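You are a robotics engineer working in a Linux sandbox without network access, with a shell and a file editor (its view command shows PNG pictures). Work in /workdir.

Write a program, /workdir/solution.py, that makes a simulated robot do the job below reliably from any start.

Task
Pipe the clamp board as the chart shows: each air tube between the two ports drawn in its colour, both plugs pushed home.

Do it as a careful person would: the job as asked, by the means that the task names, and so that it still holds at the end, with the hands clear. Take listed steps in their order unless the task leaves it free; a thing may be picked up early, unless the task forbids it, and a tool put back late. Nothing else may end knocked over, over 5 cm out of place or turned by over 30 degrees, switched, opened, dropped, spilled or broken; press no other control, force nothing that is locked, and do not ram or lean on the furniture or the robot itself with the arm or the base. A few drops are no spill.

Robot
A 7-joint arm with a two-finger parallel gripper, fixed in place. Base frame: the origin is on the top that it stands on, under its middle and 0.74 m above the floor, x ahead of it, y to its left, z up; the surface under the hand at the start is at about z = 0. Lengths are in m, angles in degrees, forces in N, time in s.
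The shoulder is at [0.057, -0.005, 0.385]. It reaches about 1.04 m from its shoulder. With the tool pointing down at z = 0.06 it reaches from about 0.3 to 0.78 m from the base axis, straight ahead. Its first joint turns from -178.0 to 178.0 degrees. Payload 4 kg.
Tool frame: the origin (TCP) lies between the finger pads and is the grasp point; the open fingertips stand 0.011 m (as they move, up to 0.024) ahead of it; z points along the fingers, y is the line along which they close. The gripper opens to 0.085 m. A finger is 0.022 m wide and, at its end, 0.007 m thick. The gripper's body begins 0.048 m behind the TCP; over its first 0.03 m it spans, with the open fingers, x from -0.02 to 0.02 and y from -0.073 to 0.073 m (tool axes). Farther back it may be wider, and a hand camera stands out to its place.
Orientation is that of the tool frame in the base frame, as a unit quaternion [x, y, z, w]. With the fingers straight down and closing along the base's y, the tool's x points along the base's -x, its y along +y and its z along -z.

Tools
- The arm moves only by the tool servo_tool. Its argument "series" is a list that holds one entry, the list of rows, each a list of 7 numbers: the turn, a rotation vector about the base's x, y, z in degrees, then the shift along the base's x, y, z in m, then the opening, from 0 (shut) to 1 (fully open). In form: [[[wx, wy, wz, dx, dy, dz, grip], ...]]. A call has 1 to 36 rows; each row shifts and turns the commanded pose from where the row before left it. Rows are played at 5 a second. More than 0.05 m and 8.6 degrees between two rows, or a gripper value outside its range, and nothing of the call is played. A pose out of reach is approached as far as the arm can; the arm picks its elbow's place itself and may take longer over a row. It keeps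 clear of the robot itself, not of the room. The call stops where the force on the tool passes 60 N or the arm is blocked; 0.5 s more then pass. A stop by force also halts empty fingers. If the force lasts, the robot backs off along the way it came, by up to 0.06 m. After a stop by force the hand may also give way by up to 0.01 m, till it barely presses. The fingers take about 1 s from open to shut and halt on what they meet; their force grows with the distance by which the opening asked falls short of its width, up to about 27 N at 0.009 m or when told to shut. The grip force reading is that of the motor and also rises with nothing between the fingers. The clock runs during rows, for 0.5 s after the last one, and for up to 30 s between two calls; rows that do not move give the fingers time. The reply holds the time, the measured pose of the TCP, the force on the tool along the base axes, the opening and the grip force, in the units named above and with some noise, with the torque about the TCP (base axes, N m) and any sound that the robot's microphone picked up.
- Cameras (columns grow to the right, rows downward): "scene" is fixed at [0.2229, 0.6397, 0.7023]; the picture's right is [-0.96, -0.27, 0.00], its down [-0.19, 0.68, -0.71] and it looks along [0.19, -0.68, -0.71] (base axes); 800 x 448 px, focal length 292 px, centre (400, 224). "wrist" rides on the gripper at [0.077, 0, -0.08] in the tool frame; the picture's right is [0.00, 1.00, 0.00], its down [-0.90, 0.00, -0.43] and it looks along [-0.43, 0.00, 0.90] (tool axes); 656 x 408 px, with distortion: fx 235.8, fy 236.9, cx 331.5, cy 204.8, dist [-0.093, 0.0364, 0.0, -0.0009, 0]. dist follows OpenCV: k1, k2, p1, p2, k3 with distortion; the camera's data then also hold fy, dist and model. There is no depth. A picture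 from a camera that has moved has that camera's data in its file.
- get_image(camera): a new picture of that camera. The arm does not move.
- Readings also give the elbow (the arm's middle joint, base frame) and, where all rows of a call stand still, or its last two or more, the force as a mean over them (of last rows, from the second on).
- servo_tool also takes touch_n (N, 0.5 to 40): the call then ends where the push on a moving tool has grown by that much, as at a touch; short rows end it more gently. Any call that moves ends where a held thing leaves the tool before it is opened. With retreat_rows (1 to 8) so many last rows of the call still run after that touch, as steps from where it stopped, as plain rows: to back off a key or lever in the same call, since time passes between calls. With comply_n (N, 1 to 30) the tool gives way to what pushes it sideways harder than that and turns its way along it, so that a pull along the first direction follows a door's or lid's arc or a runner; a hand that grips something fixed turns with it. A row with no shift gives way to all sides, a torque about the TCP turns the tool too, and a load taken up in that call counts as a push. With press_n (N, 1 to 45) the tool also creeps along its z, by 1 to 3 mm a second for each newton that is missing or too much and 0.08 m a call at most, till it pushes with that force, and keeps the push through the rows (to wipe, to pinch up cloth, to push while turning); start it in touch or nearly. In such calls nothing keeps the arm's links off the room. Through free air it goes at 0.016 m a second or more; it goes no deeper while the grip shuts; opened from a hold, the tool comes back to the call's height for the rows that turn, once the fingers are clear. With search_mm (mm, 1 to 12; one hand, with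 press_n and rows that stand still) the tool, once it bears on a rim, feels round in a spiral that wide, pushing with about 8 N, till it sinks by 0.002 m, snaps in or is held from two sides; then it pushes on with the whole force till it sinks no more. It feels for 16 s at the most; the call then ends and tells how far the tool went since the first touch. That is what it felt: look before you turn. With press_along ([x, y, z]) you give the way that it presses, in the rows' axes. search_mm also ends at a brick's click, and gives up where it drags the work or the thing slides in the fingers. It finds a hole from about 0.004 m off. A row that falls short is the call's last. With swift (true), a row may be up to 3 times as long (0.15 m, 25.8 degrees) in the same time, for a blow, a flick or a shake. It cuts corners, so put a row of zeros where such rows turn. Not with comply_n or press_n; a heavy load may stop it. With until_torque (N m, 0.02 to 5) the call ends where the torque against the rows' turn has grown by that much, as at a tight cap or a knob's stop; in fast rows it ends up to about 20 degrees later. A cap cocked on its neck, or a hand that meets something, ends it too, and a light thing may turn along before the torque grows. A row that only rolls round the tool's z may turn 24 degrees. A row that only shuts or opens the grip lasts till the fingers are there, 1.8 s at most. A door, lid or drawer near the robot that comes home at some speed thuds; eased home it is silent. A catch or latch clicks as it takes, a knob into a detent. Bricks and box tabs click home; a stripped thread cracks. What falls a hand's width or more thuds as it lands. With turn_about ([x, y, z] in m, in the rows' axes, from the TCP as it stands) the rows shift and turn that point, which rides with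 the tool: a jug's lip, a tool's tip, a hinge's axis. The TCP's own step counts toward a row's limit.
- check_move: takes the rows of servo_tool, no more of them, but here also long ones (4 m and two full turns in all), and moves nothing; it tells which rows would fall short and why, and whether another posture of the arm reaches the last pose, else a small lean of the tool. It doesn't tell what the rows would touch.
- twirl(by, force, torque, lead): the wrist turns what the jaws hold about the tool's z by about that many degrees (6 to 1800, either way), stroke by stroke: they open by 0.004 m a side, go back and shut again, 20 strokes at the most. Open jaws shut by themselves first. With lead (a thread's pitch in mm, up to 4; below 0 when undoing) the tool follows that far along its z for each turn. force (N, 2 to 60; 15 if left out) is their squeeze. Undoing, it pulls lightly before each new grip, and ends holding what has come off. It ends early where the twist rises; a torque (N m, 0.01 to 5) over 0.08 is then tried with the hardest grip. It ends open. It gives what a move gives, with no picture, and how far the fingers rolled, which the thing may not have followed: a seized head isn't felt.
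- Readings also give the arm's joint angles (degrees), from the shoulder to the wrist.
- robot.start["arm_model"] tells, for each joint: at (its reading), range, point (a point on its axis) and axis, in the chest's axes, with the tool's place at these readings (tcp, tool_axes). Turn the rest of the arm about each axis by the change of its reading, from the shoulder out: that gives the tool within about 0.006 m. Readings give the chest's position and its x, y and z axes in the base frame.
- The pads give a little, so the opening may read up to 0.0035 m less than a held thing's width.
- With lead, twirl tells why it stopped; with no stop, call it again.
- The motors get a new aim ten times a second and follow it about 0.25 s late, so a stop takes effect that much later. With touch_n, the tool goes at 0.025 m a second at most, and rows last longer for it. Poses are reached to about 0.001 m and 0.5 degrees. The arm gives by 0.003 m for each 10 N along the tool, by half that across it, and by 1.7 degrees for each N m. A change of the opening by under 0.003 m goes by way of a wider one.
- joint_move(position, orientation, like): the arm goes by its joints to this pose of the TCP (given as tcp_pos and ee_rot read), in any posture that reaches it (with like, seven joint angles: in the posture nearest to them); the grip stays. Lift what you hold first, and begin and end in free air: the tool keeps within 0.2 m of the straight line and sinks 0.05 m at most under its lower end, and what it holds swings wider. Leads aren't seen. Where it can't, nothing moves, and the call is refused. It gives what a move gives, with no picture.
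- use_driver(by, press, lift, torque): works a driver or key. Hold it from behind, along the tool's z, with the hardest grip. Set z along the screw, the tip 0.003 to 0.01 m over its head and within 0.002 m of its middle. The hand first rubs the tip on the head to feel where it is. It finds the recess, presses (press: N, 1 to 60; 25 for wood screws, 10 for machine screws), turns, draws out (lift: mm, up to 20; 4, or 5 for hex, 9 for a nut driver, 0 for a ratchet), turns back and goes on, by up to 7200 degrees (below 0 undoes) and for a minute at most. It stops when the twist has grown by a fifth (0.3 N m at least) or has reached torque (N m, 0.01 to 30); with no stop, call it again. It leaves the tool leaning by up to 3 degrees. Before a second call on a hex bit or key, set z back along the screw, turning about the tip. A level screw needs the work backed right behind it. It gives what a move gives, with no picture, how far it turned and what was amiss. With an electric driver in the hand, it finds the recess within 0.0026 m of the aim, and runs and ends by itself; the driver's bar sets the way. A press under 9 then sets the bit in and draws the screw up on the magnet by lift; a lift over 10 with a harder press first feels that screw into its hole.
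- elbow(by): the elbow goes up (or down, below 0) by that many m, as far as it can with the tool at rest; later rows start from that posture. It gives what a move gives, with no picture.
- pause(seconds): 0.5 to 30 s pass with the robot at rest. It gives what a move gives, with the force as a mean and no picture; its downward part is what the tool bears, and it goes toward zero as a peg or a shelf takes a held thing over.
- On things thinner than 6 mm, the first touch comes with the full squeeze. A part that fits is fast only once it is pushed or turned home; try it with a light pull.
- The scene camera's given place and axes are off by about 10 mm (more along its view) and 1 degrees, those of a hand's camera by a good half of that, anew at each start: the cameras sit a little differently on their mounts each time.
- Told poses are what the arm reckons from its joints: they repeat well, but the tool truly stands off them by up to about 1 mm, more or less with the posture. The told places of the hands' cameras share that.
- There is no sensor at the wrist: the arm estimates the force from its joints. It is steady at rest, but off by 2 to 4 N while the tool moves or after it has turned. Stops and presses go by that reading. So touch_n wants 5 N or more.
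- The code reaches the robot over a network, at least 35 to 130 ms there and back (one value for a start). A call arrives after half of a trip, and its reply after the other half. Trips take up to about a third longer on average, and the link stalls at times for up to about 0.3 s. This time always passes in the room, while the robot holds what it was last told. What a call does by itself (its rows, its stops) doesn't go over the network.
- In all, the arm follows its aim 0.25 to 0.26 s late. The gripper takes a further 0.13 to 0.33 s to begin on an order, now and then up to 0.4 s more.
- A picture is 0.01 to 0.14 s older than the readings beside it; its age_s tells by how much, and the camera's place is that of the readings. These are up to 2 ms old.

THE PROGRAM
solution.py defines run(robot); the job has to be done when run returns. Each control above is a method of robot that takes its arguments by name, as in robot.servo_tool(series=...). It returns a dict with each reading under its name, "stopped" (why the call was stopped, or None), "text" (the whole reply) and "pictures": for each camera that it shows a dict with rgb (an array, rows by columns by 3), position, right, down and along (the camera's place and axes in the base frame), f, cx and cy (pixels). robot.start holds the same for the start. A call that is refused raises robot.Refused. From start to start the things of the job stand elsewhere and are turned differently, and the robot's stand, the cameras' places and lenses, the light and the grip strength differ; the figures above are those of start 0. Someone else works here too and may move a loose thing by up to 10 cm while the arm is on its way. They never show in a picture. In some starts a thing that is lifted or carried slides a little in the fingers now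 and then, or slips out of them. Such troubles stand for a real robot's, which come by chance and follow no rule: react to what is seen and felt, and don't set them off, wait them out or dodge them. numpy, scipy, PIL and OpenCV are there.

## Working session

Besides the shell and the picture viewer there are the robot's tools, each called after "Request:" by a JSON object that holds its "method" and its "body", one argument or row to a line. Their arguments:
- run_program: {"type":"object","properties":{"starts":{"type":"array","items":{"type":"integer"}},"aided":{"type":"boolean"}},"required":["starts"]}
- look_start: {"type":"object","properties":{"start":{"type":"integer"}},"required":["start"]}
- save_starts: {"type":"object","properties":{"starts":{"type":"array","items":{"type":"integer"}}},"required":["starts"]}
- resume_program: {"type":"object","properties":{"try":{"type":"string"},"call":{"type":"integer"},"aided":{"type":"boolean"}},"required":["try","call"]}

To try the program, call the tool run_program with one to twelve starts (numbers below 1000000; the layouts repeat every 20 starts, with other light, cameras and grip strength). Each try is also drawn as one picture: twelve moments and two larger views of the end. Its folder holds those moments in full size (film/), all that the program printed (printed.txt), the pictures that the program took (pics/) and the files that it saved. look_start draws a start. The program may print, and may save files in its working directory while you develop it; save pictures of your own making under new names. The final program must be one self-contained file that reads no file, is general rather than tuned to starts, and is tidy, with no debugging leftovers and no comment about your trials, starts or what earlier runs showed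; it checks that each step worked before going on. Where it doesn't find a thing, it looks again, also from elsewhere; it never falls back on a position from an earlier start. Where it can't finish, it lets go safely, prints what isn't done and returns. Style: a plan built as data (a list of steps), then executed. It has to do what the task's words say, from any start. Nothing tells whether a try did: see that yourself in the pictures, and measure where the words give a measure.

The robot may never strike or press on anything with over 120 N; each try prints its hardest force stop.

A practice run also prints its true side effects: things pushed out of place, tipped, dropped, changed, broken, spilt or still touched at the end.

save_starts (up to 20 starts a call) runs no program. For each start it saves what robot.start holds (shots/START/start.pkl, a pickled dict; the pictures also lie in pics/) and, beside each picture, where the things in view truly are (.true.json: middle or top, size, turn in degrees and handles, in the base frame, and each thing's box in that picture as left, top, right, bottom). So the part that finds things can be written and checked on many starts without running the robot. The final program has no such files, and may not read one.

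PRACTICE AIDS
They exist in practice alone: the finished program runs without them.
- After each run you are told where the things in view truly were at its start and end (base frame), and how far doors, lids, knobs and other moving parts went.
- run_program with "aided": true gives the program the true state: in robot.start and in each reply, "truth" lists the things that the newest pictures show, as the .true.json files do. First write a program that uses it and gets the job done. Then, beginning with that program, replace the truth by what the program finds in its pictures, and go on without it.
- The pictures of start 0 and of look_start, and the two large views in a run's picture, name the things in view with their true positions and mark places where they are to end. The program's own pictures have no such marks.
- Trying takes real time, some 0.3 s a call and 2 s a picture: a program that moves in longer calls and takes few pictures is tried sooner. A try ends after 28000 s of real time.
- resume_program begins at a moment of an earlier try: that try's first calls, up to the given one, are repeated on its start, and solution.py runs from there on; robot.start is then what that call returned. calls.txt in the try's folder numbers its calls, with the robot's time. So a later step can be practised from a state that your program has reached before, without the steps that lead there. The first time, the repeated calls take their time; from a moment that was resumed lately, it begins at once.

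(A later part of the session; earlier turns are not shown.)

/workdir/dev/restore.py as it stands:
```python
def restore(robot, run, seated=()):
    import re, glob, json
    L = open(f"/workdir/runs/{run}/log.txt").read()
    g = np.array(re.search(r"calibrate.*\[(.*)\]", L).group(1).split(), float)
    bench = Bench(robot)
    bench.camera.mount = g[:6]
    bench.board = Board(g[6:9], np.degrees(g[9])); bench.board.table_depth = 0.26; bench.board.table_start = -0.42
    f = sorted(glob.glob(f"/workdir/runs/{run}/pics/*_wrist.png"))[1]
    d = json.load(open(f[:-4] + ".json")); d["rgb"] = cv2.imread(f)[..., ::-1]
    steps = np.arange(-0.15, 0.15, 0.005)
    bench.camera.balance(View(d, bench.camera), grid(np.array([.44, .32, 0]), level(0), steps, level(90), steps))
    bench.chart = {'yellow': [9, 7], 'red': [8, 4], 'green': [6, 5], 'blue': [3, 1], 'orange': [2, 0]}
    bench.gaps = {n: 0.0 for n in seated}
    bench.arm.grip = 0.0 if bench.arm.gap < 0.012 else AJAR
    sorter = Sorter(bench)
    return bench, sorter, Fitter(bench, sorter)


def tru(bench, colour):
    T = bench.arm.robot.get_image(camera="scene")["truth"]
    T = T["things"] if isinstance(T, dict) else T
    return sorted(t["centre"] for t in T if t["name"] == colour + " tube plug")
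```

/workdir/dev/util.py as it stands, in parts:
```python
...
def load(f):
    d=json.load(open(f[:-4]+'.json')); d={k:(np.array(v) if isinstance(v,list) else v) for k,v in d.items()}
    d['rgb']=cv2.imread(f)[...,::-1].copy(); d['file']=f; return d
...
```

```bash
cd /workdir && sed -n 621,900p solution.py
```

```text
    def travel(self, pose):
        """Goes to a pose at a height that clears the tubes; halfway there the hand is turned and the elbow raised."""
        arm = self.arm
        start = arm.pose.at_height(max(arm.pose.place[2], 0.11))
        arm.move(start, start.steps_to(pose, 2)[0]._replace(turn=pose.turn))
        arm.raise_elbow()
        arm.move(pose, wait=1)

    def look_from(self, pose):
        self.travel(pose)
        return self.camera.look()

    def locate_board(self):
        arm, steps = self.arm, np.arange(-0.15, 0.15, 0.005)
        arm.grip = 1.0
        arm.move(arm.pose.at_height(0.46))
        for bearing in (40, 60, 15, -15, -45, 85):
            pose = Pose(SHOULDER + 0.5 * level(bearing), bearing + 50).at_height(0.44)
            arm.swing_to(pose)
            overview = self.camera.look()
            self.camera.balance(overview, grid(pose.at_height(0).place, level(0), steps, level(90), steps))
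            self.board = find_board(overview)
            if self.board:
                break
        else:
            raise Trouble("the board was not found")
        arm.move(self.facing_board(0.235, 0.1, 0.43), self.facing_board(0.45, 0.06, 0.15))
        views = []
        for u, turn, pitch in ((0.45, 0, 0), (0.35, 0, -35), (0.31, -40, -10), (0.21, 0, 0),
                               (0.13, 40, -10), (0.11, 0, -35), (0.04, 0, 0)):
            arm.move(self.facing_board(u, 0.06, 0.09, turn, pitch), wait=1)
            views.append(self.camera.look())
        self.board = board = calibrate(self.camera, views, self.board)
        board.table_depth = table_edge(overview, board.at(0.2, 0, 0), board.out, 0.8)
        board.table_start = -0.15 - table_edge(overview, board.at(-0.15, 0.13, 0), -board.along, 0.2)

    def study_chart(self):
        """Reads the chart, and orders tubes and ports from the board's far end."""
        for u, v in ((0.235, -0.13), (0.22, -0.09), (0.25, -0.17)):
            front = self.facing_board(u, 0.06, 0.42)
            self.arm.move(front, self.facing_board(u, v, 0.42), wait=1)
            chart = read_chart(self.camera.look(), self.board)
            self.arm.move(front)
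            if chart:
                self.chart = {colour: chart[colour][::-1] for colour in sorted(chart, key=lambda c: -max(chart[c]))}
                return
        raise Trouble("the chart could not be read")

    def ports_used(self, colour):
        return [number for number in self.chart[colour] if number in self.gaps]

    def survey(self):
        """Finds the tubes in front of the board, each in the view that shows it best.

        While one is missing, more views follow: past the board's ends and under its ports.
        """
        spots = [self.facing_board(u, 0.10, 0.24) for u in (0.36, -0.01)]
        spots.sort(key=lambda spot: np.linalg.norm(spot.place - self.arm.pose.place))
        views = [self.look_from(spot) for spot in spots]
        done = [colour for colour in self.chart if len(self.ports_used(colour)) == 2]
        rest = [colour for colour in self.chart if colour not in done]
        sightings = [tube for view in views for tube in find_tubes(view, self.board, rest).values()]
        for spot in ((-0.1, 0.15, 0.24), (0.08, 0.15, 0.14, 0, -20), (0.28, 0.15, 0.14, 0, -20), (0.44, 0.06, 0.22)):
            if missing := set(rest) - {tube.colour for tube in sightings}:
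                sightings += find_tubes(self.look_from(self.facing_board(*spot)), self.board, missing).values()
        sightings.sort(key=lambda tube: -max(abs(tube.length - TUBE_LENGTH), 0.005)
                       - 0.1 * np.linalg.norm(tube.points.mean(axis=0) - tube.view.told_place))
        self.tubes = {tube.colour: tube for tube in sightings}
        self.loops = np.vstack([np.empty((0, 3))] + [
            points[::10] for view in views for points in find_colours(view, self.board, done, PORT_HEIGHT).values()])

    def around(self, tube):
        """Points of all the other tubes."""
        return np.vstack([self.loops] + [other.outline for other in self.tubes.values() if other is not tube])

    def come_down(self, pose):
        """Lowers the fingers to a pose, feeling their way at the end; gives how far short they stopped."""
        arm = self.arm
        above = pose.by([0, 0, 0.012])
        arm.move(above, step=0.015, wait=1)
        arm.settle(above)
        return arm.pose.place[2] - pose.place[2] if arm.move(pose, step=0.004, touch=12)["stopped"] else 0.0

    def grip_at(self, pose, least):
        if self.come_down(pose) > 0.0015:
            raise Trouble("something is under the fingers")
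        self.arm.set_grip(0.0)
        if not least < self.arm.gap < 2 * SLEEVE_RADIUS + 0.0012:
            self.arm.set_grip(AJAR)
            raise Trouble("the fingers did not close on one tube")

    def rake(self, poses):
        """Sets the shut fingers down at the first pose and draws them over the table through the others."""
        arm = self.arm
        arm.grip = 0.0
        start = poses[0].by([0, 0, 0.08])._replace(pitch=0.7 * poses[0].pitch)
        self.travel(start.at_height(0.18))
        arm.move(start, step=0.02)
        self.come_down(poses[0])
        arm.move(*poses[1:], step=0.005, touch=20)
        arm.move(arm.pose.by([0, 0, 0.02]).shifted(0.02 * UP), step=0.01)
        self.let_go()

    def let_go(self):
        """Opens the fingers, near the table if they hold something, and lifts the hand."""
        arm = self.arm
        if arm.holds_something() and arm.pose.place[2] > 0.05:
            u, v, z = self.board.local(arm.pose.place)
            arm.move(arm.pose._replace(place=self.board.at(u, max(v, 0.08), z)), step=0.005, touch=15)
            arm.move(arm.pose.at_height(0.04), step=0.005, touch=10)
        if arm.grip < AJAR:
            arm.set_grip(AJAR)
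        arm.move(arm.pose.at_height(max(arm.pose.place[2], 0.12)), step=0.025, wait=1)


# ---------------------------------------------------------------- laying the loose tubes side by side

Lane = namedtuple("Lane", "end out")  # a straight place for a tube: u of its far end, and v
Stroke = namedtuple("Stroke", "heading length turn pitches cost", defaults=[0])  # the hand's pitch at start and end
Move = namedtuple("Move", "cost colour spot action arguments")


class Sorter:
    """Lays the loose tubes in lanes toward the board's near end, the first to be used outermost."""

    def __init__(self, bench):
        self.bench, self.board, self.arm = bench, bench.board, bench.arm
        outs = min(self.board.table_depth, 0.3) * np.linspace(0.86, 0.285, len(bench.chart))
        ends = np.linspace(0.17, 0.03, len(bench.chart))
        self.lanes = {colour: Lane(end, out) for colour, end, out in zip(bench.chart, ends, outs)}
        self.ready_out = outs[1]
        self.wanted = None
        self.kinked = set()  # the colours that were drawn from under the plate
        self.bad_spots = []  # where a move failed or a tube was raked

    def lay_out(self):
        tries = []
        while move := self.next_move(tries):
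            tries.append(move.colour)
            try:
                move.action(*move.arguments)
                if move.action == self.bench.rake:
                    self.bad_spots.append(move.spot)
            except Trouble as trouble:
                self.bad_spots.append(move.spot)
                print(f"Moving the {move.colour} tube: {trouble}.")
                self.bench.let_go()

    def lay_ready(self, colour):
        """Lays a tube well out from the board, so that its tail will not spring off the table."""
        end = min([PORT_SPACING[self.bench.chart[colour][0]] - 0.1, 0.25]
                  + [PORT_SPACING[number] - 0.055 for number in self.bench.gaps])
        self.lanes[colour] = Lane(max(end, 0.02), max(self.lanes[colour].out, self.ready_out))
        self.wanted = colour
        self.lay_out()

    def note_kink(self, colour):
        """A kinked tube rolls as it is put down, so it gives up the lane at the table's edge."""
        first, second = list(self.lanes)[:2]
        if colour == first and colour not in self.kinked:
            self.lanes[first], self.lanes[second] = Lane(0.2, self.ready_out), Lane(0.06, self.lanes[first].out)
        self.kinked.add(colour)

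    def lies_well(self, tube, tries):
        """Whether a tube is in its lane, with room at its far plug if it is the next to be used.

        A bent tube gets more leeway with each try, and a kinked one need only meet its lane.
        """
        lane = self.lanes[tube.colour]
        u, v, _ = self.board.local(tube.points).T
        if tube.colour == self.wanted and finger_room(self.hand_on(tube, -5), self.bench.around(tube)) < 0.007:
            return False
        off = (min if tube.colour in self.kinked else max)(np.abs(v - lane.out))
        return (tube.length > TUBE_LENGTH - 0.02 and off < 0.021 + 0.004 * max(tries - 1, 0)
                and v.max() < self.board.table_depth - 0.01 and -0.02 < u[-1] < lane.end + 0.025)

    def next_move(self, tries):
        """Looks, and gives the cheapest move toward the lanes; None if none is left."""
        bench = self.bench
        bench.survey()
        astray = [tube for colour, tube in bench.tubes.items()
                  if not bench.ports_used(colour) and not self.lies_well(tube, tries.count(colour))]
        rest = {tube: [other for other in bench.tubes.values() if other is not tube] for tube in astray}
        places = {tube: self.place_for(tube, rest[tube], astray) for tube in astray}
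        moves = []
        for tube, (lane, blockers) in places.items():
            cost = 10 * sum(tube.lies_under(other) for other in rest[tube]) + tries.count(tube.colour) - 2 * lane.out
            hinders = any(tube in places[other][1] or other.lies_under(tube) for other in blockers)
            move = self.move_for(tube, lane, 0 if not blockers else 3 if hinders else 8)
            if move and tries.count(tube.colour) < 8:
                moves.append(move._replace(cost=move.cost + cost))
        return min(moves, key=lambda move: move.cost, default=None)

    def move_for(self, tube, lane, lane_cost):
        crossing = self.crossing(tube)
        index = self.best_hold(tube, crossing)
        if index is None:
            return self.best_rake(tube)
        if crossing is not None:
            return Move(0, tube.colour, tube.points[index], self.free_tube, (tube, index, crossing))
        return Move(lane_cost, tube.colour, tube.points[index], self.move_tube, (tube, index, lane))

    def tries_at(self, point):
        return sum(np.linalg.norm(point - spot) < 0.02 for spot in self.bad_spots)

    def in_the_way(self, lane, tubes):
        line = np.array([self.board.at(lane.end - back, lane.out, 0) for back in np.arange(-0.012, 0.41, 0.004)])
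        return [tube for tube in tubes if tube.distance(line).min() < 0.014]

    def place_for(self, tube, others, astray):
        """A tube's own lane if that is free, else the freest other place; and the tubes that are in its lane."""
        own = self.lanes[tube.colour]
        for end in np.linspace(own.end, 0.03, 5):
            blockers = self.in_the_way(Lane(end, own.out), [other for other in astray if other is not tube])
            if not blockers:
                return Lane(end, own.out), []

        def cost(lane):
            met = self.in_the_way(lane, others)
            return (sum(1 if other in astray and other not in blockers else 5 for other in met)
                    + 5 * any(self.lanes[other.colour].out == lane.out for other in blockers) + abs(lane.out - own.out))

        ends = [own.end] if self.bench.gaps else [0.1, 0.2, 0.3, 0.45]
        return min((Lane(end, lane.out) for end in ends for lane in self.lanes.values()), key=cost), blockers

    def crossing(self, tube):
        """Where a tube runs on under the board's plate, if it does."""
        for end in tube.plugs():
            slope = -end.way @ self.board.out
            v = self.board.local(end.front)[1]
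            if v < 0 and v - PLATE_FACE < slope * (TUBE_LENGTH - tube.length - 0.03):
                point = end.behind((PLATE_FACE - v) / slope)
                if PLATE_ENDS[0] < self.board.local(point)[0] < PLATE_ENDS[1]:
                    return point
        return None

    def lengths(self, tube):
        """How far each of a tube's points is from its near end, with what is hidden at the board or the edge."""
        v = self.board.local(tube.points[[0, -1]])[:, 1]
        margins = np.minimum(v + 0.02, self.board.table_depth - v)
        hidden = max(TUBE_LENGTH - tube.length, 0) if margins[0] < margins[1] else 0
        return hidden + Tube.STEP * np.arange(len(tube.points))

    def hand_on(self, tube, index):
        turn = self.board.angle + (heading(tube.tangents[index]) - self.board.angle + 35) % 180 - 35
        return Pose(tube.points[index], turn).at_height(self.board.origin[2] + FINGER_LENGTH)

    def best_hold(self, tube, crossing):
        """The point of a tube with room for the fingers: near its middle, or a hand's length from the plate."""
        if crossing is None:
            misses = np.abs(self.lengths(tube) - TUBE_LENGTH / 2)
        else:
            misses = np.linalg.norm(tube.points - crossing, axis=1) - 0.14
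            misses[(misses < 0) | (misses > 0.055)] = np.inf
        around, scores = self.bench.around(tube), {}
        for index in range(2, len(tube.points) - 2, 2):
            pose = self.hand_on(tube, index)
            room = finger_room(pose, around)
            if np.isfinite(misses[index]) and room > 0.005 and room_for(pose, self.board) > 0.004:
                scores[index] = 15 * min(room, 0.012) - misses[index] - 0.04 * self.tries_at(tube.points[index])
        return max(scores, key=scores.get, default=None)

    def strokes_at(self, point):
        """The strokes that may bring a tube at that point into the open, or within reach."""
        board, strokes = self.board, []
        stretch, v, out = (point - SHOULDER)[:2], board.local(point)[1], board.angle + 90
        if np.linalg.norm(stretch) < REACH[1] - 0.01:
            if v > 0.085:
                strokes += [Stroke(out - 180, 0.027, out, (35, 35))]
            if v < board.table_depth - 0.045:
                strokes += [Stroke(out, max(0.09 - v, 0.027), out, (pitch, -10)) for pitch in (-15, -25, -35)]
            if v < 0.02:
                strokes += [Stroke(out, 0.07 - v, out - 180, (pitch, 20), 3) for pitch in (45, 55, 62)]
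        elif v > 0.14:
            strokes += [Stroke(heading(board.at(u, 0.11, 0) - point), 0.055, heading(stretch), (pitch, pitch))
                        for u in (0.2, 0.3) for pitch in (15, 25)]
        elif v < 0.06:
            strokes += [Stroke(out, 0.11 - v, heading(stretch), (pitch, pitch + 8), 3) for pitch in (25, 30, 35)]
        return strokes
```

```bash
cd /workdir && sed -n 901,1213p solution.py
```

```text
    def best_rake(self, tube):
        """The move that draws a tube from the board, from a neighbour or from beyond reach, with the shut fingers."""
        board, around, options = self.board, self.bench.around(tube), []
        neighbours = cKDTree(around[:, :2])
        for index in range(3, len(tube.points) - 3):
            point = np.array([*tube.points[index, :2], board.origin[2] + 0.0005])
            for stroke in self.strokes_at(point):
                way, pitch = level(stroke.heading), stroke.pitches[0]
                slants = np.abs(np.array([way, level(stroke.turn)]) @ tube.tangents[index])
                behind = min(0.009 + 0.012 * slants.max(), neighbours.query(point[:2])[0] / 2)
                ends = point - behind * way, point + (stroke.length - 0.006) * way + 0.0005 * UP
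                poses = [Pose(end, stroke.turn, lean).by([-0.011 * np.sign(pitch), 0, FINGER_LENGTH])
                         for end, lean in zip(ends, stroke.pitches)]
                if slants[0] > 0.75 or room_for(poses[0], board) < 0.003:
                    continue
                if any(room_for(pose, board) < 0.003 for pose in poses[0].steps_to(poses[1], 8)):
                    continue
                room = finger_room(poses[0], around)
                if room > 0.004 or abs(pitch) >= 35:
                    track = point + np.linspace(0.012, stroke.length + 0.02, 12)[:, None] * way
                    met = neighbours.query(track[:, :2])[0] < 0.012
                    cost = stroke.cost + (4 if met[0] else 1.5 if met.any() else -1)
                    flaws = (abs(index * Tube.STEP - tube.length / 2) - 15 * min(room, 0.01) + abs(pitch) / 1000
                             + 0.1 * self.tries_at(point) ** 3)
                    options.append((cost + flaws, Move(cost, tube.colour, point, self.bench.rake, (poses,))))
        return min(options, key=lambda option: option[0])[1] if options else None

    def take(self, tube, index, pose):
        """Looks at a tube again from close above, and grips it."""
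        self.arm.grip = AJAR
        view = self.bench.look_from(pose.at_height(0.11))
        near = find_tubes(view, self.board, [tube.colour]).get(tube.colour)
        if near is None or near.distance(tube.points[index]) > 0.012:
            raise Trouble("the tube is not where it was")
        misses = near.points - tube.points[index]
        side = np.cross(UP, tube.tangents[index])
        self.bench.grip_at(pose.shifted(side * (misses[np.linalg.norm(misses, axis=1).argmin()] @ side)), 0.002)

    def move_tube(self, tube, index, lane):
        """Takes a tube at one of its points and lays it in a lane: carried by its middle, or drawn along."""
        board, arm = self.board, self.arm
        self.take(tube, index, self.hand_on(tube, index))
        held = self.lengths(tube)[index]
        u, v, _ = board.local(arm.pose.place)
        last_u = max(lane.end - (TUBE_LENGTH - held), -0.18)
        under_ports = np.clip(0.02 - board.local(tube.points)[:, 1].min(), 0, max(0.2 - v, 0))
        start = arm.pose.shifted(under_ports * board.out + 0.01 * UP)
        if abs(held - TUBE_LENGTH / 2) < 0.03 and under_ports < 0.025:
            # The hanging ends touch down well inside the table's edge, so that they cannot roll over it.
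            turn = arm.pose.turn - wrap(heading(tube.points[-1] - tube.points[0]) - board.angle)
            path = [start.at_height(0.19), Pose(board.at(last_u, min(lane.out, board.table_depth - 0.05), 0.19), turn)]
        else:
            turn = arm.pose.turn - wrap(heading(tube.tangents[index]) - board.angle)
            if held < TUBE_LENGTH / 2:
                entry = max(u - 0.1, last_u + 0.1)
            else:
                entry, last_u = min(u + 0.05, 0.2), min(max(last_u, u + 0.12 + 2 * under_ports), 0.35)
            path = [start.at_height(0.07), Pose(board.at(entry, lane.out, 0.09), turn),
                    Pose(board.at(last_u, lane.out, 0.06), turn)]
        guard = 12 if under_ports > 0.025 else None
        if arm.move(start, *path, step=0.02, wait=3, touch=guard)["stopped"]:
            raise Trouble("the tube did not come along")
        arm.move(Pose(board.at(last_u, lane.out, FINGER_LENGTH + 0.008), turn), step=0.012)
        self.bench.let_go()

    def free_tube(self, tube, index, crossing):
        """Slides a tube that is caught under the plate out at the plate's nearer end."""
        bench, board, arm = self.bench, self.board, self.arm
        pose = self.hand_on(tube, index)
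        bearing, radius = heading(pose.place - crossing), np.linalg.norm(pose.place - crossing)
        self.take(tube, index, pose._replace(turn=bearing + (pose.turn - bearing + 90) % 180 - 90))
        far = board.local(crossing)[0] > np.mean(PLATE_ENDS)
        self.note_kink(tube.colour)
        last_bearing, rise, pitch, side = (25, 20, 45, 1) if far else (143, 30, 0, -1)

        def swung(share, centre, length):
            turn = bearing + share * (board.angle + last_bearing - bearing)
            slope = np.radians(rise) * min(1, 3 * share)
            place = centre + 0.02 * UP + length * (level(turn) * np.cos(slope) + UP * np.sin(slope))
            return Pose(place, turn, pitch * min(1, 2 * share))

        end = PLATE_ENDS[int(far)]
        arm.move(*(swung(share, crossing, 0.9 * radius) for share in np.linspace(0, 1, 7)[1:]), step=0.02, touch=20)
        arm.move(swung(1, board.at(end, PLATE_FACE, 0.004), radius + 0.015), step=0.004, touch=22)
        if arm.move(arm.pose.shifted(0.05 * board.out - 0.03 * side * board.along),
                    bench.facing_board(end - 0.15 * side, 0.16, 0.11, 20 * side),
                    bench.facing_board(end - 0.38 * side, 0.13, 0.07, 90 * side), step=0.02, touch=12)["stopped"]:
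            raise Trouble("the tube did not come free")
        bench.let_go()


# ---------------------------------------------------------------- plugging in

class Fitter:
    """Takes plugs by their sleeves and pushes them into the ports."""

    HOME = 0.001  # a plug that stands out by less than this is home

    def __init__(self, bench, sorter):
        self.bench, self.sorter, self.board, self.arm = bench, sorter, bench.board, bench.arm

    def is_home(self, number):
        return self.bench.gaps.get(number, 1) < self.HOME

    def open_ends(self):
        """The colour and port number of each plug that is not home."""
        return [(colour, number) for colour, numbers in self.bench.chart.items()
                for number in numbers if not self.is_home(number)]

    def plug_in(self, colour, number):
        """Brings a free plug of the tube to the port, unless one sits there, pushes it home and looks at it."""
        bench, board, arm = self.bench, self.board, self.arm
        u = PORT_SPACING[number]
        arm.grip = AJAR
        if number in bench.gaps:
            self.inspect([number])
        if number in bench.gaps:
            plug, path = Plug(board.ports[number] + bench.gaps[number] * board.out, -board.out), []
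        elif bench.ports_used(colour):
            plug, path = self.second_plug(colour), [bench.facing_board(u, 0.06, 0.1)]
        else:
            plug = self.first_plug(colour)
            path = [bench.facing_board(u - 0.04 * share, 0.05 + 0.05 * share, 0.095, 75 * share)
                    for share in np.linspace(1, 0, 16)]
        held = self.take(plug)
        trail = [arm.pose.shifted(0.002 * UP), arm.pose.at_height(0.1), *path]
        if path:
            arm.move(*trail, step=0.02)
            if not self.enter(number, held):
                arm.move(*trail[::-1], step=0.02)
                raise Trouble("the plug did not find the bore")
        self.push_home()
        arm.set_grip(AJAR)
        bench.let_go()
        self.inspect([number])
        if not self.is_home(number):
            raise Trouble("the plug is not home")

    def hand_on(self, plug):
        pose = Pose(plug.behind(0.0175), wrap(heading(-plug.way), self.board.angle + 80),
                    -np.degrees(np.arcsin(plug.way[2])))
        return pose.by([0, 0, FINGER_LENGTH - SLEEVE_RADIUS])

    def can_take(self, tube, plug):
        pose = self.hand_on(plug)
        return (room_for(pose, self.board) > 0.004 and finger_room(pose, self.bench.around(tube)) > 0.005
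                and self.board.local(plug.front)[1] < self.board.table_depth - 0.008)

    def tube(self, colour):
        if colour not in self.bench.tubes:
            raise Trouble("the tube is not to be seen")
        return self.bench.tubes[colour]

    def first_plug(self, colour):
        self.sorter.lay_ready(colour)
        tube = self.tube(colour)
        if not self.can_take(tube, tube.plugs()[1]):
            raise Trouble("there is no room to take the plug")
        return self.look_closely(tube, tube.plugs()[1])

    def second_plug(self, colour):
        """The free plug of a tube that has one end in; its tail is swept round if it lies badly."""
        port = self.board.ports[self.bench.ports_used(colour)[0]]
        for last_bearing in (138, 148, 130, None):
            self.bench.survey()
            tube = self.tube(colour)
            plug = max(tube.plugs(), key=lambda end: np.linalg.norm(end.front - port))
            if self.can_take(tube, plug) and plug.way @ self.board.along < 0:
                return self.look_closely(tube, plug)
            if last_bearing:
                self.sweep(tube, port, last_bearing)
        raise Trouble("there is no room to take the plug")

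    def sweep(self, tube, port, last_bearing):
        """Bends a tube's tail round its port toward the board's near end, with the shut fingers."""
        board = self.board
        radius = min(0.225, board.table_depth - 0.025)
        met = tube.points[np.abs(np.linalg.norm((tube.points - port)[:, :2], axis=1) - radius).argmin()]
        first_bearing = wrap(heading(met - port) - board.angle, 90) - 13
        poses = []
        for bearing in [*np.linspace(first_bearing, max(last_bearing, first_bearing + 20), 6), last_bearing - 8]:
            point = port + radius * level(board.angle + bearing) - (PORT_HEIGHT - 0.001) * UP
            stretch = (point - SHOULDER)[:2]
            lean = np.clip((np.linalg.norm(stretch) + 0.03 - REACH[1]) / (HAND_LENGTH + FINGER_LENGTH), 0, 0.7)
            poses.append(Pose(point, heading(stretch), np.degrees(np.arcsin(lean))).by([-0.011, 0, FINGER_LENGTH]))
        if min(room_for(pose, board) for pose in poses) < 0.004:
            raise Trouble("the tube's tail is out of reach")
        self.bench.rake(poses)

    def look_closely(self, tube, plug):
        """Measures a plug in three close views."""
        bench, board, colour = self.bench, self.board, tube.colour
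        over = self.hand_on(plug).at_height(0.115)
        side = over.axes[:, 1] * np.sign(over.axes[:, 1] @ board.out)
        views = [bench.look_from(over.shifted(shift * side)) for shift in (0.055, 0.0)][::-1]
        near = find_tubes(views[0], board, [colour]).get(colour)
        ends = [end for end in near.plugs() if np.linalg.norm(end.front - plug.front) < 0.04] if near else []
        if not ends:
            raise Trouble("the plug is not where it was")
        plug = fit_plug(views, colour, raise_plug(views, colour, ends[0]))[0]
        if room_for(self.hand_on(plug), board) < 0.003:
            raise Trouble("there is no room to take the plug")
        self.arm.move(self.hand_on(plug).shifted(0.03 * UP), wait=1)
        plug, wrong = fit_plug(views + [bench.camera.look()], colour, plug)
        if wrong > 0.05:
            raise Trouble("the plug is not seen clearly")
        height = board.local(plug.behind(0.0175))[2]
        if height < SLEEVE_RADIUS + 0.002:
            plug = plug.changed(np.array([0, 0, SLEEVE_RADIUS - height, 0, 0]))
        return plug

    def take(self, plug):
        """Grips a plug by its sleeve and gives its pose in tool axes."""
        arm, flat = self.arm, np.array([1, 0, 1])
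        self.bench.grip_at(self.hand_on(plug), 0.008)
        return Plug((plug.front - arm.pose.place) @ arm.axes * flat, unit(plug.way @ arm.axes * flat))

    def at_depth(self, number, held, depth):
        """The pose that has the held plug's tip so deep in a port."""
        pose = Pose(self.board.ports[number] - depth * self.board.out, self.board.angle + 90)
        return pose.by(held.behind(-STEM_LENGTH))

    def depth(self, number, held):
        return (self.at_depth(number, held, 0).place - self.arm.pose.place) @ self.board.out

    def enter(self, number, held):
        """Sets the held plug's tip into a bore, feeling round for it if need be; tells whether it went in."""
        arm, before = self.arm, self.at_depth(number, held, -0.006)
        arm.move(before, step=0.015, wait=1)
        arm.settle(before)
        arm.push(self.at_depth(number, held, 0.008), 15)
        if self.depth(number, held) < 0.002:
            arm.play([[0] * 6] * 3, press_n=10, press_along=(-self.board.out).tolist(), search_mm=5)
        if self.depth(number, held) < 0.002:
            arm.move(self.at_depth(number, held, -0.02), step=0.005)
            return False
        return True

    def push_home(self):
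        """Pushes twice, to snap the plug in and to set it against its stop; harder if no snap was heard."""
        def push(force):
            return self.arm.push(self.arm.pose.shifted(-0.0014 * force * self.board.out), force)

        if "snap" not in push(17) + push(17):
            push(25)

    def inspect(self, numbers):
        """Measures how far the plugs of these ports stand out, if they are there."""
        bench, out = self.bench, self.board.out
        view = bench.look_from(bench.facing_board(PORT_SPACING[numbers].mean(), 0.0175, 0.125))
        for colour, own in bench.chart.items():
            for number in set(own) & set(numbers):
                port = self.board.ports[number]
                plug, wrong = fit_plug([view], colour, Plug(port + 0.002 * out, -out), (100, 3000, 1e5, 100, 1e4), 0.0)
                if wrong < 0.15:
                    bench.gaps[number] = (plug.front - port) @ out
                else:
                    bench.gaps.pop(number, None)

    def check(self):
        for numbers in ([0, 1], [2, 3, 4, 5], [6, 7], [8, 9]):
            self.inspect(numbers)


# ---------------------------------------------------------------- the plan

Step = namedtuple("Step", "name action arguments tries")


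def carry_out(bench, step):
    """Tries a step until it works, and lets go after any failure; tells whether it worked."""
    for _ in range(step.tries):
        try:
            step.action(*step.arguments)
            return True
        except Exception as trouble:
            print(f"{step.name}: {trouble}.")
        try:
            bench.let_go()
        except Trouble as trouble:
            print(f"Letting go: {trouble}.")
    return False


def plan_looking(bench):
    return [Step("Finding the board", bench.locate_board, (), 3),
            Step("Reading the chart", bench.study_chart, (), 2)]


def plan_piping(sorter, fitter):
    """The steps that are still to do."""
    plugs = [Step(f"Plugging the {colour} tube into port {number + 1}", fitter.plug_in, (colour, number), 6)
             for colour, number in fitter.open_ends()]
    if not plugs:
        return []
    return [Step("Laying out the tubes", sorter.lay_out, (), 2),
            *plugs,
            Step("Checking the plugs", fitter.check, (), 2)]


def run(robot):
    bench = Bench(robot)
    if not all(carry_out(bench, step) for step in plan_looking(bench)):
        print("Not done: no tube is plugged in.")
        return
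    sorter = Sorter(bench)
    fitter = Fitter(bench, sorter)
    for _ in range(2):
        for step in plan_piping(sorter, fitter):
            carry_out(bench, step)
    carry_out(bench, Step("Standing clear", bench.travel, (bench.facing_board(0.2, 0.1, 0.3),), 2))
    missing = [f"{colour} tube at port {number + 1}" for colour, number in fitter.open_ends()]
    print(f"Not done: {', '.join(missing)}." if missing else "All tubes are plugged in as the chart shows.")
```

```bash
cd /workdir && ls runs/039_start311 runs/039_start311/pics | head -30; head -5 runs/039_start311/calls.txt | cut -c1-260; for s in 311 313 315; do echo == $s; cat runs/039_start$s/printed.txt; ls runs/039_start$s/pics/*.png | wc -l; grep -n -i "search\|left the tool\|thud" runs/039_start$s/calls.txt | cut -c1-260; done; cat runs/039_start311/pics/$(ls runs/039_start311/pics | grep json | sed -n 20p)
```

```text
runs/039_start311:
calls.txt
film
film.png
pics
printed.txt
solution.py

runs/039_start311/pics:
000_scene.json
000_scene.png
000_wrist.json
000_wrist.png
005_wrist.json
005_wrist.png
009_wrist.json
009_wrist.png
011_wrist.json
011_wrist.png
013_wrist.json
013_wrist.png
016_wrist.json
016_wrist.png
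018_wrist.json
018_wrist.png
020_wrist.json
020_wrist.png
023_wrist.json
023_wrist.png
025_wrist.json
1 1.2 s servo_tool
2 5.2 s joint_move
3 6.2 s servo_tool
4 6.3 s get_image
5 9.3 s servo_tool
== 311
Plugging the red tube into port 9: the plug is not home.
All tubes are plugged in as the chart shows.
120
== 313
Plugging the red tube into port 9: a move stopped: stopped in row 9: the held thing left the tool; the commanded pose is now the measured one.
Plugging the red tube into port 9: the plug is not home.
Plugging the blue tube into port 4: a move stopped: stopped in row 9: the held thing left the tool; the commanded pose is now the measured one.
All tubes are plugged in as the chart shows.
131
== 315
Plugging the yellow tube into port 8: the plug is not home.
Plugging the yellow tube into port 8: the plug is not home.
All tubes are plugged in as the chart shows.
140
{"position": [0.256, 0.2795, 0.1903], "right": [-0.3547, -0.9349, -0.0021], "down": [-0.8451, 0.3197, 0.4285], "along": [-0.4, 0.1538, -0.9036], "f": 235.8, "cx": 331.5, "cy": 204.8, "fy": 236.9, "dist": [-0.093, 0.0364, 0.0, -0.0009, 0], "model": "radial", "age_s": 0.038}
```

```bash
cd /workdir && cat > dev/insp.py <<'E'
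import json,glob,sys,cv2,numpy as np
rows=[]
for s,x in ((311,.69),(313,.69),(315,.63)):
    ims=[]
    for f in sorted(glob.glob(f'runs/039_start{s}/pics/*_wrist.json')):
        j=json.load(open(f)); p=j['position']
        if abs(p[0]-x)<0.008 and abs(p[2]-0.205)<0.012 and abs(p[1]-0.325)<0.02:
            print(s,f,p)
            im=cv2.imread(f[:-4]+'png')[60:330,200:460]
            im=cv2.resize(im,None,fx=1.8,fy=1.8,interpolation=cv2.INTER_CUBIC)
            cv2.putText(im,f"{s} {f.split('/')[-1][:3]}",(5,20),0,0.7,(255,255,255),2)
            ims.append(im)
    while len(ims)<3: ims.append(np.zeros_like(ims[0]))
    rows.append(np.hstack(ims[:3]))
cv2.imwrite('v/insp039.png',np.vstack(rows))
E
python3 dev/insp.py
```

```text
311 runs/039_start311/pics/337_wrist.json [0.6891, 0.3239, 0.2067]
311 runs/039_start311/pics/397_wrist.json [0.6898, 0.3234, 0.2065]
313 runs/039_start313/pics/350_wrist.json [0.6908, 0.325, 0.2051]
313 runs/039_start313/pics/417_wrist.json [0.6897, 0.3262, 0.2052]
315 runs/039_start315/pics/381_wrist.json [0.6305, 0.3235, 0.2069]
315 runs/039_start315/pics/417_wrist.json [0.6298, 0.3251, 0.2064]
315 runs/039_start315/pics/469_wrist.json [0.6298, 0.3246, 0.2057]
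```

View /workdir/v/insp039.png

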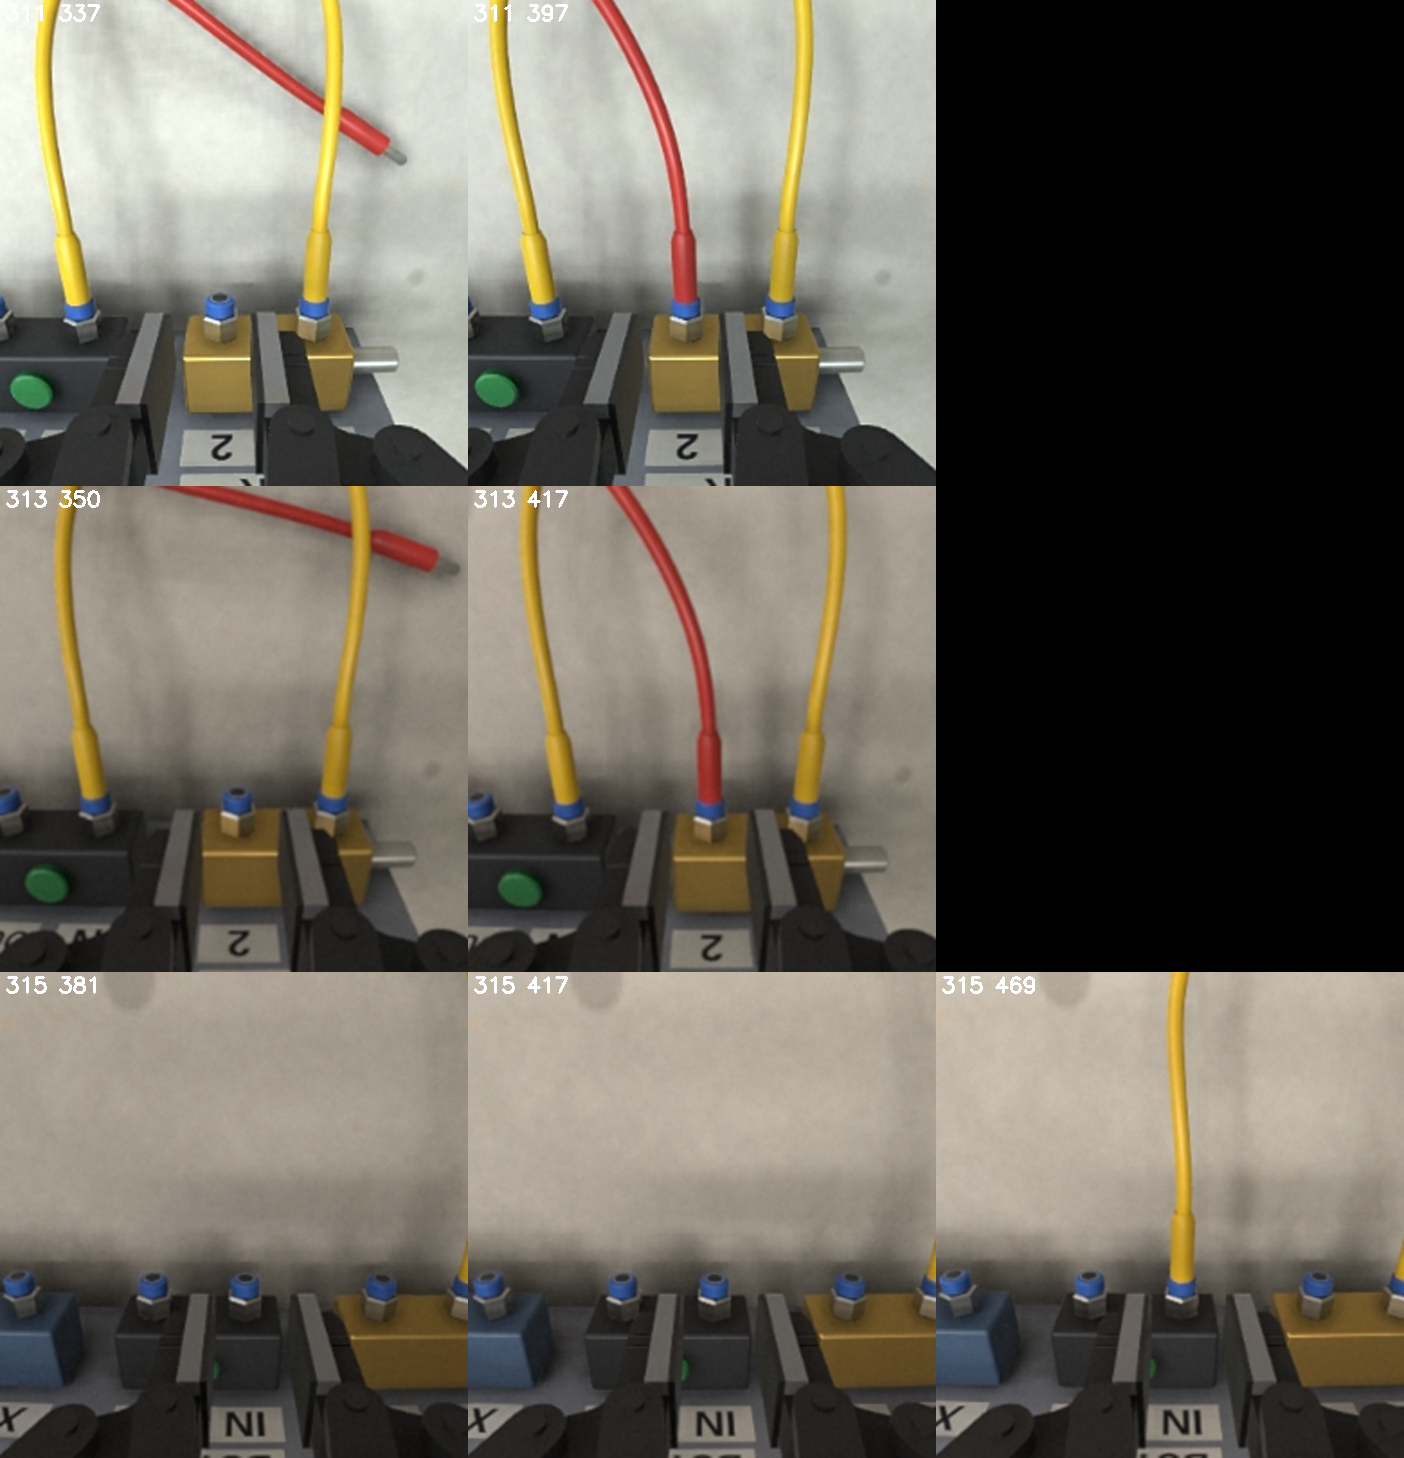

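```bash
cd /workdir && cat dev/build.py; ls dev src; cat $(ls -t dev/x*.py | head -1); python3 - <<'E'
import glob
for run,pics in (('039_start311',[337]),('039_start313',[350]),('039_start315',[381,417])):
    P=sorted(int(f.split('/')[-1][:3]) for f in glob.glob(f'runs/{run}/pics/*_wrist.json'))[1:]
    L=open(f'runs/{run}/calls.txt').read().splitlines()
    G=[i for i,l in enumerate(L) if 'get_image' in l]
    print(run,len(P),len(G))
    for p in pics:
        g=G[P.index(p)]; g0=G[P.index(p)-1]
        print(p,' | '.join(L[g0:g+1]))
E
```

```text
import glob,sys,re
def build(final=False,extra=None,out='/workdir/solution.py'):
    s=''.join(open(f).read() for f in sorted(glob.glob('/workdir/src/[a-y]_*.py')))
    if final:
        s=''.join(l for l in s.splitlines(True) if not l.lstrip().startswith('LOG(') and not l.rstrip().endswith('#DEV'))
    else:
        s+='''

np.set_printoptions(suppress=True, linewidth=220, precision=4)
_LOG = {"file": None, "t": 0}
def LOG(*a):
    import sys
    a = [round(float(x), 4) if isinstance(x, (float, np.floating)) else x for x in a]
    if _LOG["file"] is None:
        _LOG["file"] = open("log.txt", "a")
    print("%6.1f" % _LOG["t"], *a, file=_LOG["file"], flush=True)
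'''
        if extra: s+='\n\n'+open('/workdir/dev/restore.py').read()+'\n\n'+open(extra).read()
    open(out,'w').write(s)
if __name__=='__main__':
    build(final='final' in sys.argv, extra=next((a for a in sys.argv[1:] if a.endswith('.py')),None))
dev:
base0.py
base1.py
build.py
cal0.pkl
cal7.pkl
cover.py
cover2.py
e1.py
e2.py
e3.py
e4.py
e5.py
ed.py
edge.py
elb.py
flop.py
insp.py
map.py
mont.py
off.py
p1.py
p2.py
p3.py
p4.py
rep.py
restore.py
soldev.py
sweepchk.py
t1.py
t2.py
t3.py
t4.py
t5.py
util.py
x1.py
x2.py
x20.py
x21.py
x22.py
x23.py
x3.py
x4.py
x5.py
x6.py
x7.py

src:
a_head.py
b_camera.py
c_board.py
d_tubes.py
e_plug.py
f_arm.py
g_bench.py
h_sorter.py
i_fitter.py
j_plan.py
def run(robot):
    global find_tubes
    bench, sorter, fitter = restore(robot, "033_start104"); board, arm = bench.board, bench.arm
    real, n = find_tubes, [0]
    def fake(view, board, colours):
        n[0] += 1; print({c: round(t.length, 3) for c, t in real(view, board, list(HUES)).items()}, [round(j) for j in arm.joints])
        return {c: t for c, t in real(view, board, colours).items() if c != "blue" or n[0] > 5}
    find_tubes = fake
    bench.survey(); print({c: t.length for c, t in bench.tubes.items()})
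039_start311 118 118
337 278 465.5 s get_image | 279 467.0 s servo_tool | 280 468.4 s servo_tool | 281 470.2 s servo_tool | 282 477.9 s servo_tool | 283 479.1 s servo_tool | 284 480.1 s servo_tool | 285 481.7 s servo_tool | 286 482.9 s servo_tool | 287 488.1 s servo_tool | 288 490.2 s servo_tool | 289 492.2 s servo_tool | 290 495.4 s servo_tool | 291 497.0 s servo_tool | 292 498.2 s servo_tool | 293 499.2 s servo_tool | 294 500.2 s servo_tool | 295 500.3 s get_image
039_start313 129 129
350 290 463.9 s get_image | 291 465.4 s servo_tool | 292 466.8 s servo_tool | 293 468.5 s servo_tool | 294 476.1 s servo_tool | 295 477.3 s servo_tool | 296 478.2 s servo_tool | 297 479.2 s servo_tool | 298 480.2 s servo_tool | 299 481.8 s servo_tool | 300 482.9 s servo_tool | 301 488.8 s servo_tool | 302 490.8 s servo_tool | 303 492.9 s servo_tool | 304 495.9 s servo_tool | 305 497.5 s servo_tool | 306 498.6 s servo_tool | 307 499.8 s servo_tool | 308 500.7 s servo_tool | 309 500.8 s get_image
039_start315 138 138
381 316 526.6 s get_image | 317 528.1 s servo_tool | 318 529.2 s servo_tool | 319 531.0 s servo_tool | 320 535.7 s servo_tool | 321 537.1 s servo_tool | 322 538.0 s servo_tool | 323 539.0 s servo_tool | 324 539.9 s servo_tool | 325 541.4 s servo_tool | 326 542.6 s servo_tool | 327 548.4 s servo_tool | 328 550.3 s servo_tool | 329 552.2 s servo_tool | 330 554.8 s servo_tool | 331 556.3 s servo_tool | 332 557.5 s servo_tool | 333 558.6 s servo_tool | 334 559.8 s elbow | 335 560.8 s servo_tool | 336 560.8 s get_image
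417 352 578.7 s get_image | 353 580.1 s servo_tool | 354 581.1 s servo_tool | 355 582.4 s servo_tool | 356 584.2 s servo_tool | 357 588.9 s servo_tool | 358 590.3 s servo_tool | 359 591.8 s servo_tool | 360 593.0 s servo_tool | 361 598.1 s servo_tool | 362 600.0 s servo_tool | 363 601.9 s servo_tool | 364 604.7 s servo_tool | 365 606.2 s servo_tool | 366 607.4 s servo_tool | 367 608.3 s servo_tool | 368 609.4 s elbow | 369 610.7 s elbow | 370 611.6 s servo_tool | 371 611.7 s get_image
```

```bash
cd /workdir && grep -n "LOG\|DEV" src/*.py | cut -c1-220; grep -l "not home" runs/0*/printed.txt | xargs grep -c "not home"
```

```text
src/c_board.py:94:    LOG("calibrate", len(sightings), good, np.median(abs(fit.fun[:-6])), guess)
src/f_arm.py:46:        _LOG["t"] = reply["time"]  #DEV
src/f_arm.py:54:        LOG("      at", self.pose.place, round(self.pose.turn, 1), round(self.pose.pitch, 1), "F", reply["wrist_force"], "gap", self.gap, (reply["stopped"] or "")[:90], reply.get("heard") or "", {k: v for
src/g_bench.py:54:        LOG("table", board.table_depth, board.table_start, self.camera.gains)
src/g_bench.py:65:                LOG("chart", self.chart)
src/g_bench.py:115:        LOG("rake", [(self.board.local(p.place), round(p.turn), round(p.pitch)) for p in poses])
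src/h_sorter.py:34:                LOG("TROUBLE", trouble)
src/h_sorter.py:78:            LOG("   option", tube.colour, "len", tube.length, self.board.local(tube.points[[0, len(tube.points) // 2, -1]])[:, :2].ravel(), "cost", cost, move and (move.cost, move.action.__name__), [b.
src/h_sorter.py:215:        LOG("move", tube.colour, "held", held, "from", u, v, "to", last_u, *lane)
src/h_sorter.py:243:        LOG("free", tube.colour, crossing, radius, far)
src/i_fitter.py:25:        LOG("PLUG IN", colour, number)
src/i_fitter.py:45:        LOG("depth", self.depth(number, held), "end")
src/i_fitter.py:81:            LOG("tail", colour, self.board.local(plug.front), heading(plug.way), tube.length)
src/i_fitter.py:119:        LOG("plug", colour, board.local(plug.front), plug.way, wrong)
src/i_fitter.py:147:        LOG("depth", self.depth(number, held))
src/i_fitter.py:150:            LOG("search", self.depth(number, held))
src/i_fitter.py:162:            LOG("nosnap")
src/i_fitter.py:173:                LOG("inspect", colour, number, (plug.front - port) @ self.board.axes, wrong)
src/j_plan.py:16:            LOG("TROUBLE", step.name, trouble)
runs/018_start34/printed.txt:1
runs/038_start301/printed.txt:1
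runs/039_start311/printed.txt:1
runs/039_start313/printed.txt:1
runs/039_start315/printed.txt:2
```

```bash
cd /workdir && cat dev/restore.py; grep -c " search " runs/0{16,20,26,30,33,36}_*/log.txt | grep -v ":0"; grep -c "nosnap" runs/0{16,20,26,30,33,36}_*/log.txt | grep -v ":0"; cat runs/0{16,20,26,30,33,36,38,39}_*/printed.txt | sed 's/.*tube into port [0-9]*: //; s/row [0-9]*/row N/' | cut -c1-110 | sort | uniq -c | sort -rn | head -20; grep -c "left the tool" runs/0{16,20,26,30,33,36,38,39}_*/printed.txt | grep -v ":0"
```

```text
def restore(robot, run, seated=()):
    import re, glob, json
    L = open(f"/workdir/runs/{run}/log.txt").read()
    g = np.array(re.search(r"calibrate.*\[(.*)\]", L).group(1).split(), float)
    bench = Bench(robot)
    bench.camera.mount = g[:6]
    bench.board = Board(g[6:9], np.degrees(g[9])); bench.board.table_depth = 0.26; bench.board.table_start = -0.42
    f = sorted(glob.glob(f"/workdir/runs/{run}/pics/*_wrist.png"))[1]
    d = json.load(open(f[:-4] + ".json")); d["rgb"] = cv2.imread(f)[..., ::-1]
    steps = np.arange(-0.15, 0.15, 0.005)
    bench.camera.balance(View(d, bench.camera), grid(np.array([.44, .32, 0]), level(0), steps, level(90), steps))
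    bench.chart = {'yellow': [9, 7], 'red': [8, 4], 'green': [6, 5], 'blue': [3, 1], 'orange': [2, 0]}
    bench.gaps = {n: 0.0 for n in seated}
    bench.arm.grip = 0.0 if bench.arm.gap < 0.012 else AJAR
    sorter = Sorter(bench)
    return bench, sorter, Fitter(bench, sorter)


def tru(bench, colour):
    T = bench.arm.robot.get_image(camera="scene")["truth"]
    T = T["things"] if isinstance(T, dict) else T
    return sorted(t["centre"] for t in T if t["name"] == colour + " tube plug")
runs/016_start22/log.txt:1
runs/016_start30/log.txt:1
runs/016_start31/log.txt:1
runs/016_start36/log.txt:1
runs/020_start38/log.txt:1
runs/026_start40/log.txt:1
runs/026_start43/log.txt:1
runs/026_start46/log.txt:1
runs/026_start49/log.txt:1
runs/026_start53/log.txt:1
runs/030_start37/log.txt:2
runs/030_start64/log.txt:1
runs/030_start73/log.txt:1
runs/030_start74/log.txt:1
runs/030_start79/log.txt:1
runs/033_start104/log.txt:2
runs/033_start117/log.txt:1
runs/036_start197/log.txt:1
     74 All tubes are plugged in as the chart shows.
     42 the fingers did not close on one tube.
     36 there is no room to take the plug.
     24 the tube is not to be seen.
     20 a move stopped: stopped in row N: the held thing left the tool; the commanded pose is now the measured one.
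     14 Moving the orange tube: the arm fell short.
      6 the tube's tail is out of reach.
      5 the plug is not home.
      2 Reading the chart: the chart could not be read.
      1 Not done: yellow tube at port 10, yellow tube at port 8.
      1 Not done: orange tube at port 3, orange tube at port 1.
      1 Not done: no tube is plugged in.
      1 Not done: blue tube at port 2, orange tube at port 3, orange tube at port 1.
      1 Moving the orange tube: a move stopped: stopped in row N: the arm was blocked (upper arm on something outside)
      1 Moving the green tube: a move stopped: stopped in row N: the held thing left the tool; the commanded pose is n
runs/016_start23/printed.txt:1
runs/016_start31/printed.txt:4
runs/016_start34/printed.txt:1
runs/020_start29/printed.txt:2
runs/020_start57/printed.txt:1
runs/026_start55/printed.txt:1
runs/030_start65/printed.txt:1
runs/030_start68/printed.txt:1
runs/030_start74/printed.txt:1
runs/033_start137/printed.txt:1
runs/036_start177/printed.txt:1
runs/036_start197/printed.txt:2
runs/038_start301/printed.txt:1
runs/039_start312/printed.txt:1
runs/039_start313/printed.txt:2
```

```bash
cd /workdir && cat dev/off.py; cat > dev/x30.py <<'E'
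def run(robot):
    r = robot.get_image(camera="wrist")
    print("tcp", r.get("tcp_pos"), r.get("ee_rot"), r.get("finger_gap"), robot.start.get("joint angles"), robot.start["tcp_pos"])
    T = r["truth"]; T = T["things"] if isinstance(T, dict) else T
    for t in T:
        if "plug" in t["name"] and t["centre"][2] > 0.03: print(t)
E
python3 dev/build.py dev/x30.py
```

```text
import sys; sys.path.insert(0,'/workdir/dev')
from util import *
import re,time
S=sol()
def bench_for(run,k=0,seated=()):
    L=open(f'/workdir/runs/{run}/log.txt').read()
    g=np.array(re.search(r"calibrate.*\[(.*)\]", L).group(1).split(), float)
    B=S.Bench.__new__(S.Bench); B.camera=cam=S.Camera(None); cam.mount=g[:6]; B.board=b=S.Board(g[6:9],np.degrees(g[9])); b.table_depth=.26; b.table_start=-.428
    P=pics(run); v=S.View([p for p in P if p['position'][2]>.5][0],cam); st=np.arange(-.15,.15,.005); cam.balance(v,S.grid(np.array([.44,.32,0]),S.level(0),st,S.level(90),st))
    B.chart={'yellow': [9, 7], 'red': [8, 4], 'green': [6, 5], 'blue': [3, 1], 'orange': [2, 0]}; B.gaps={n:0 for n in seated}
    B.arm=type('A',(),{'pose':S.Pose(np.zeros(3),0)})()
    sv=[p for p in P if abs(p['position'][2]-.32)<.01 and int(p['file'].split('/')[-1].split('_')[0])>=k][:2]; B.views=[S.View(p,cam) for p in sv]
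    import itertools; it=itertools.cycle(B.views); B.look_from=lambda pose: next(it)
    return B
if __name__=='__main__':
    for a in sys.argv[1:]:
        run,k=a.split(':'); B=bench_for(run,int(k)); so=S.Sorter(B); t=time.time(); m=so.next_move([])
        print(run,m and (m.colour,m.action.__name__),round(time.time()-t,1))
        for c,tb in B.tubes.items():
            if so.best_hold(tb,so.crossing(tb)) is None:
                r=so.best_rake(tb); print('   rake',c,r and [r.cost]+[(B.board.local(p.place),round(p.turn),p.pitch) for p in r.arguments[0]])
```

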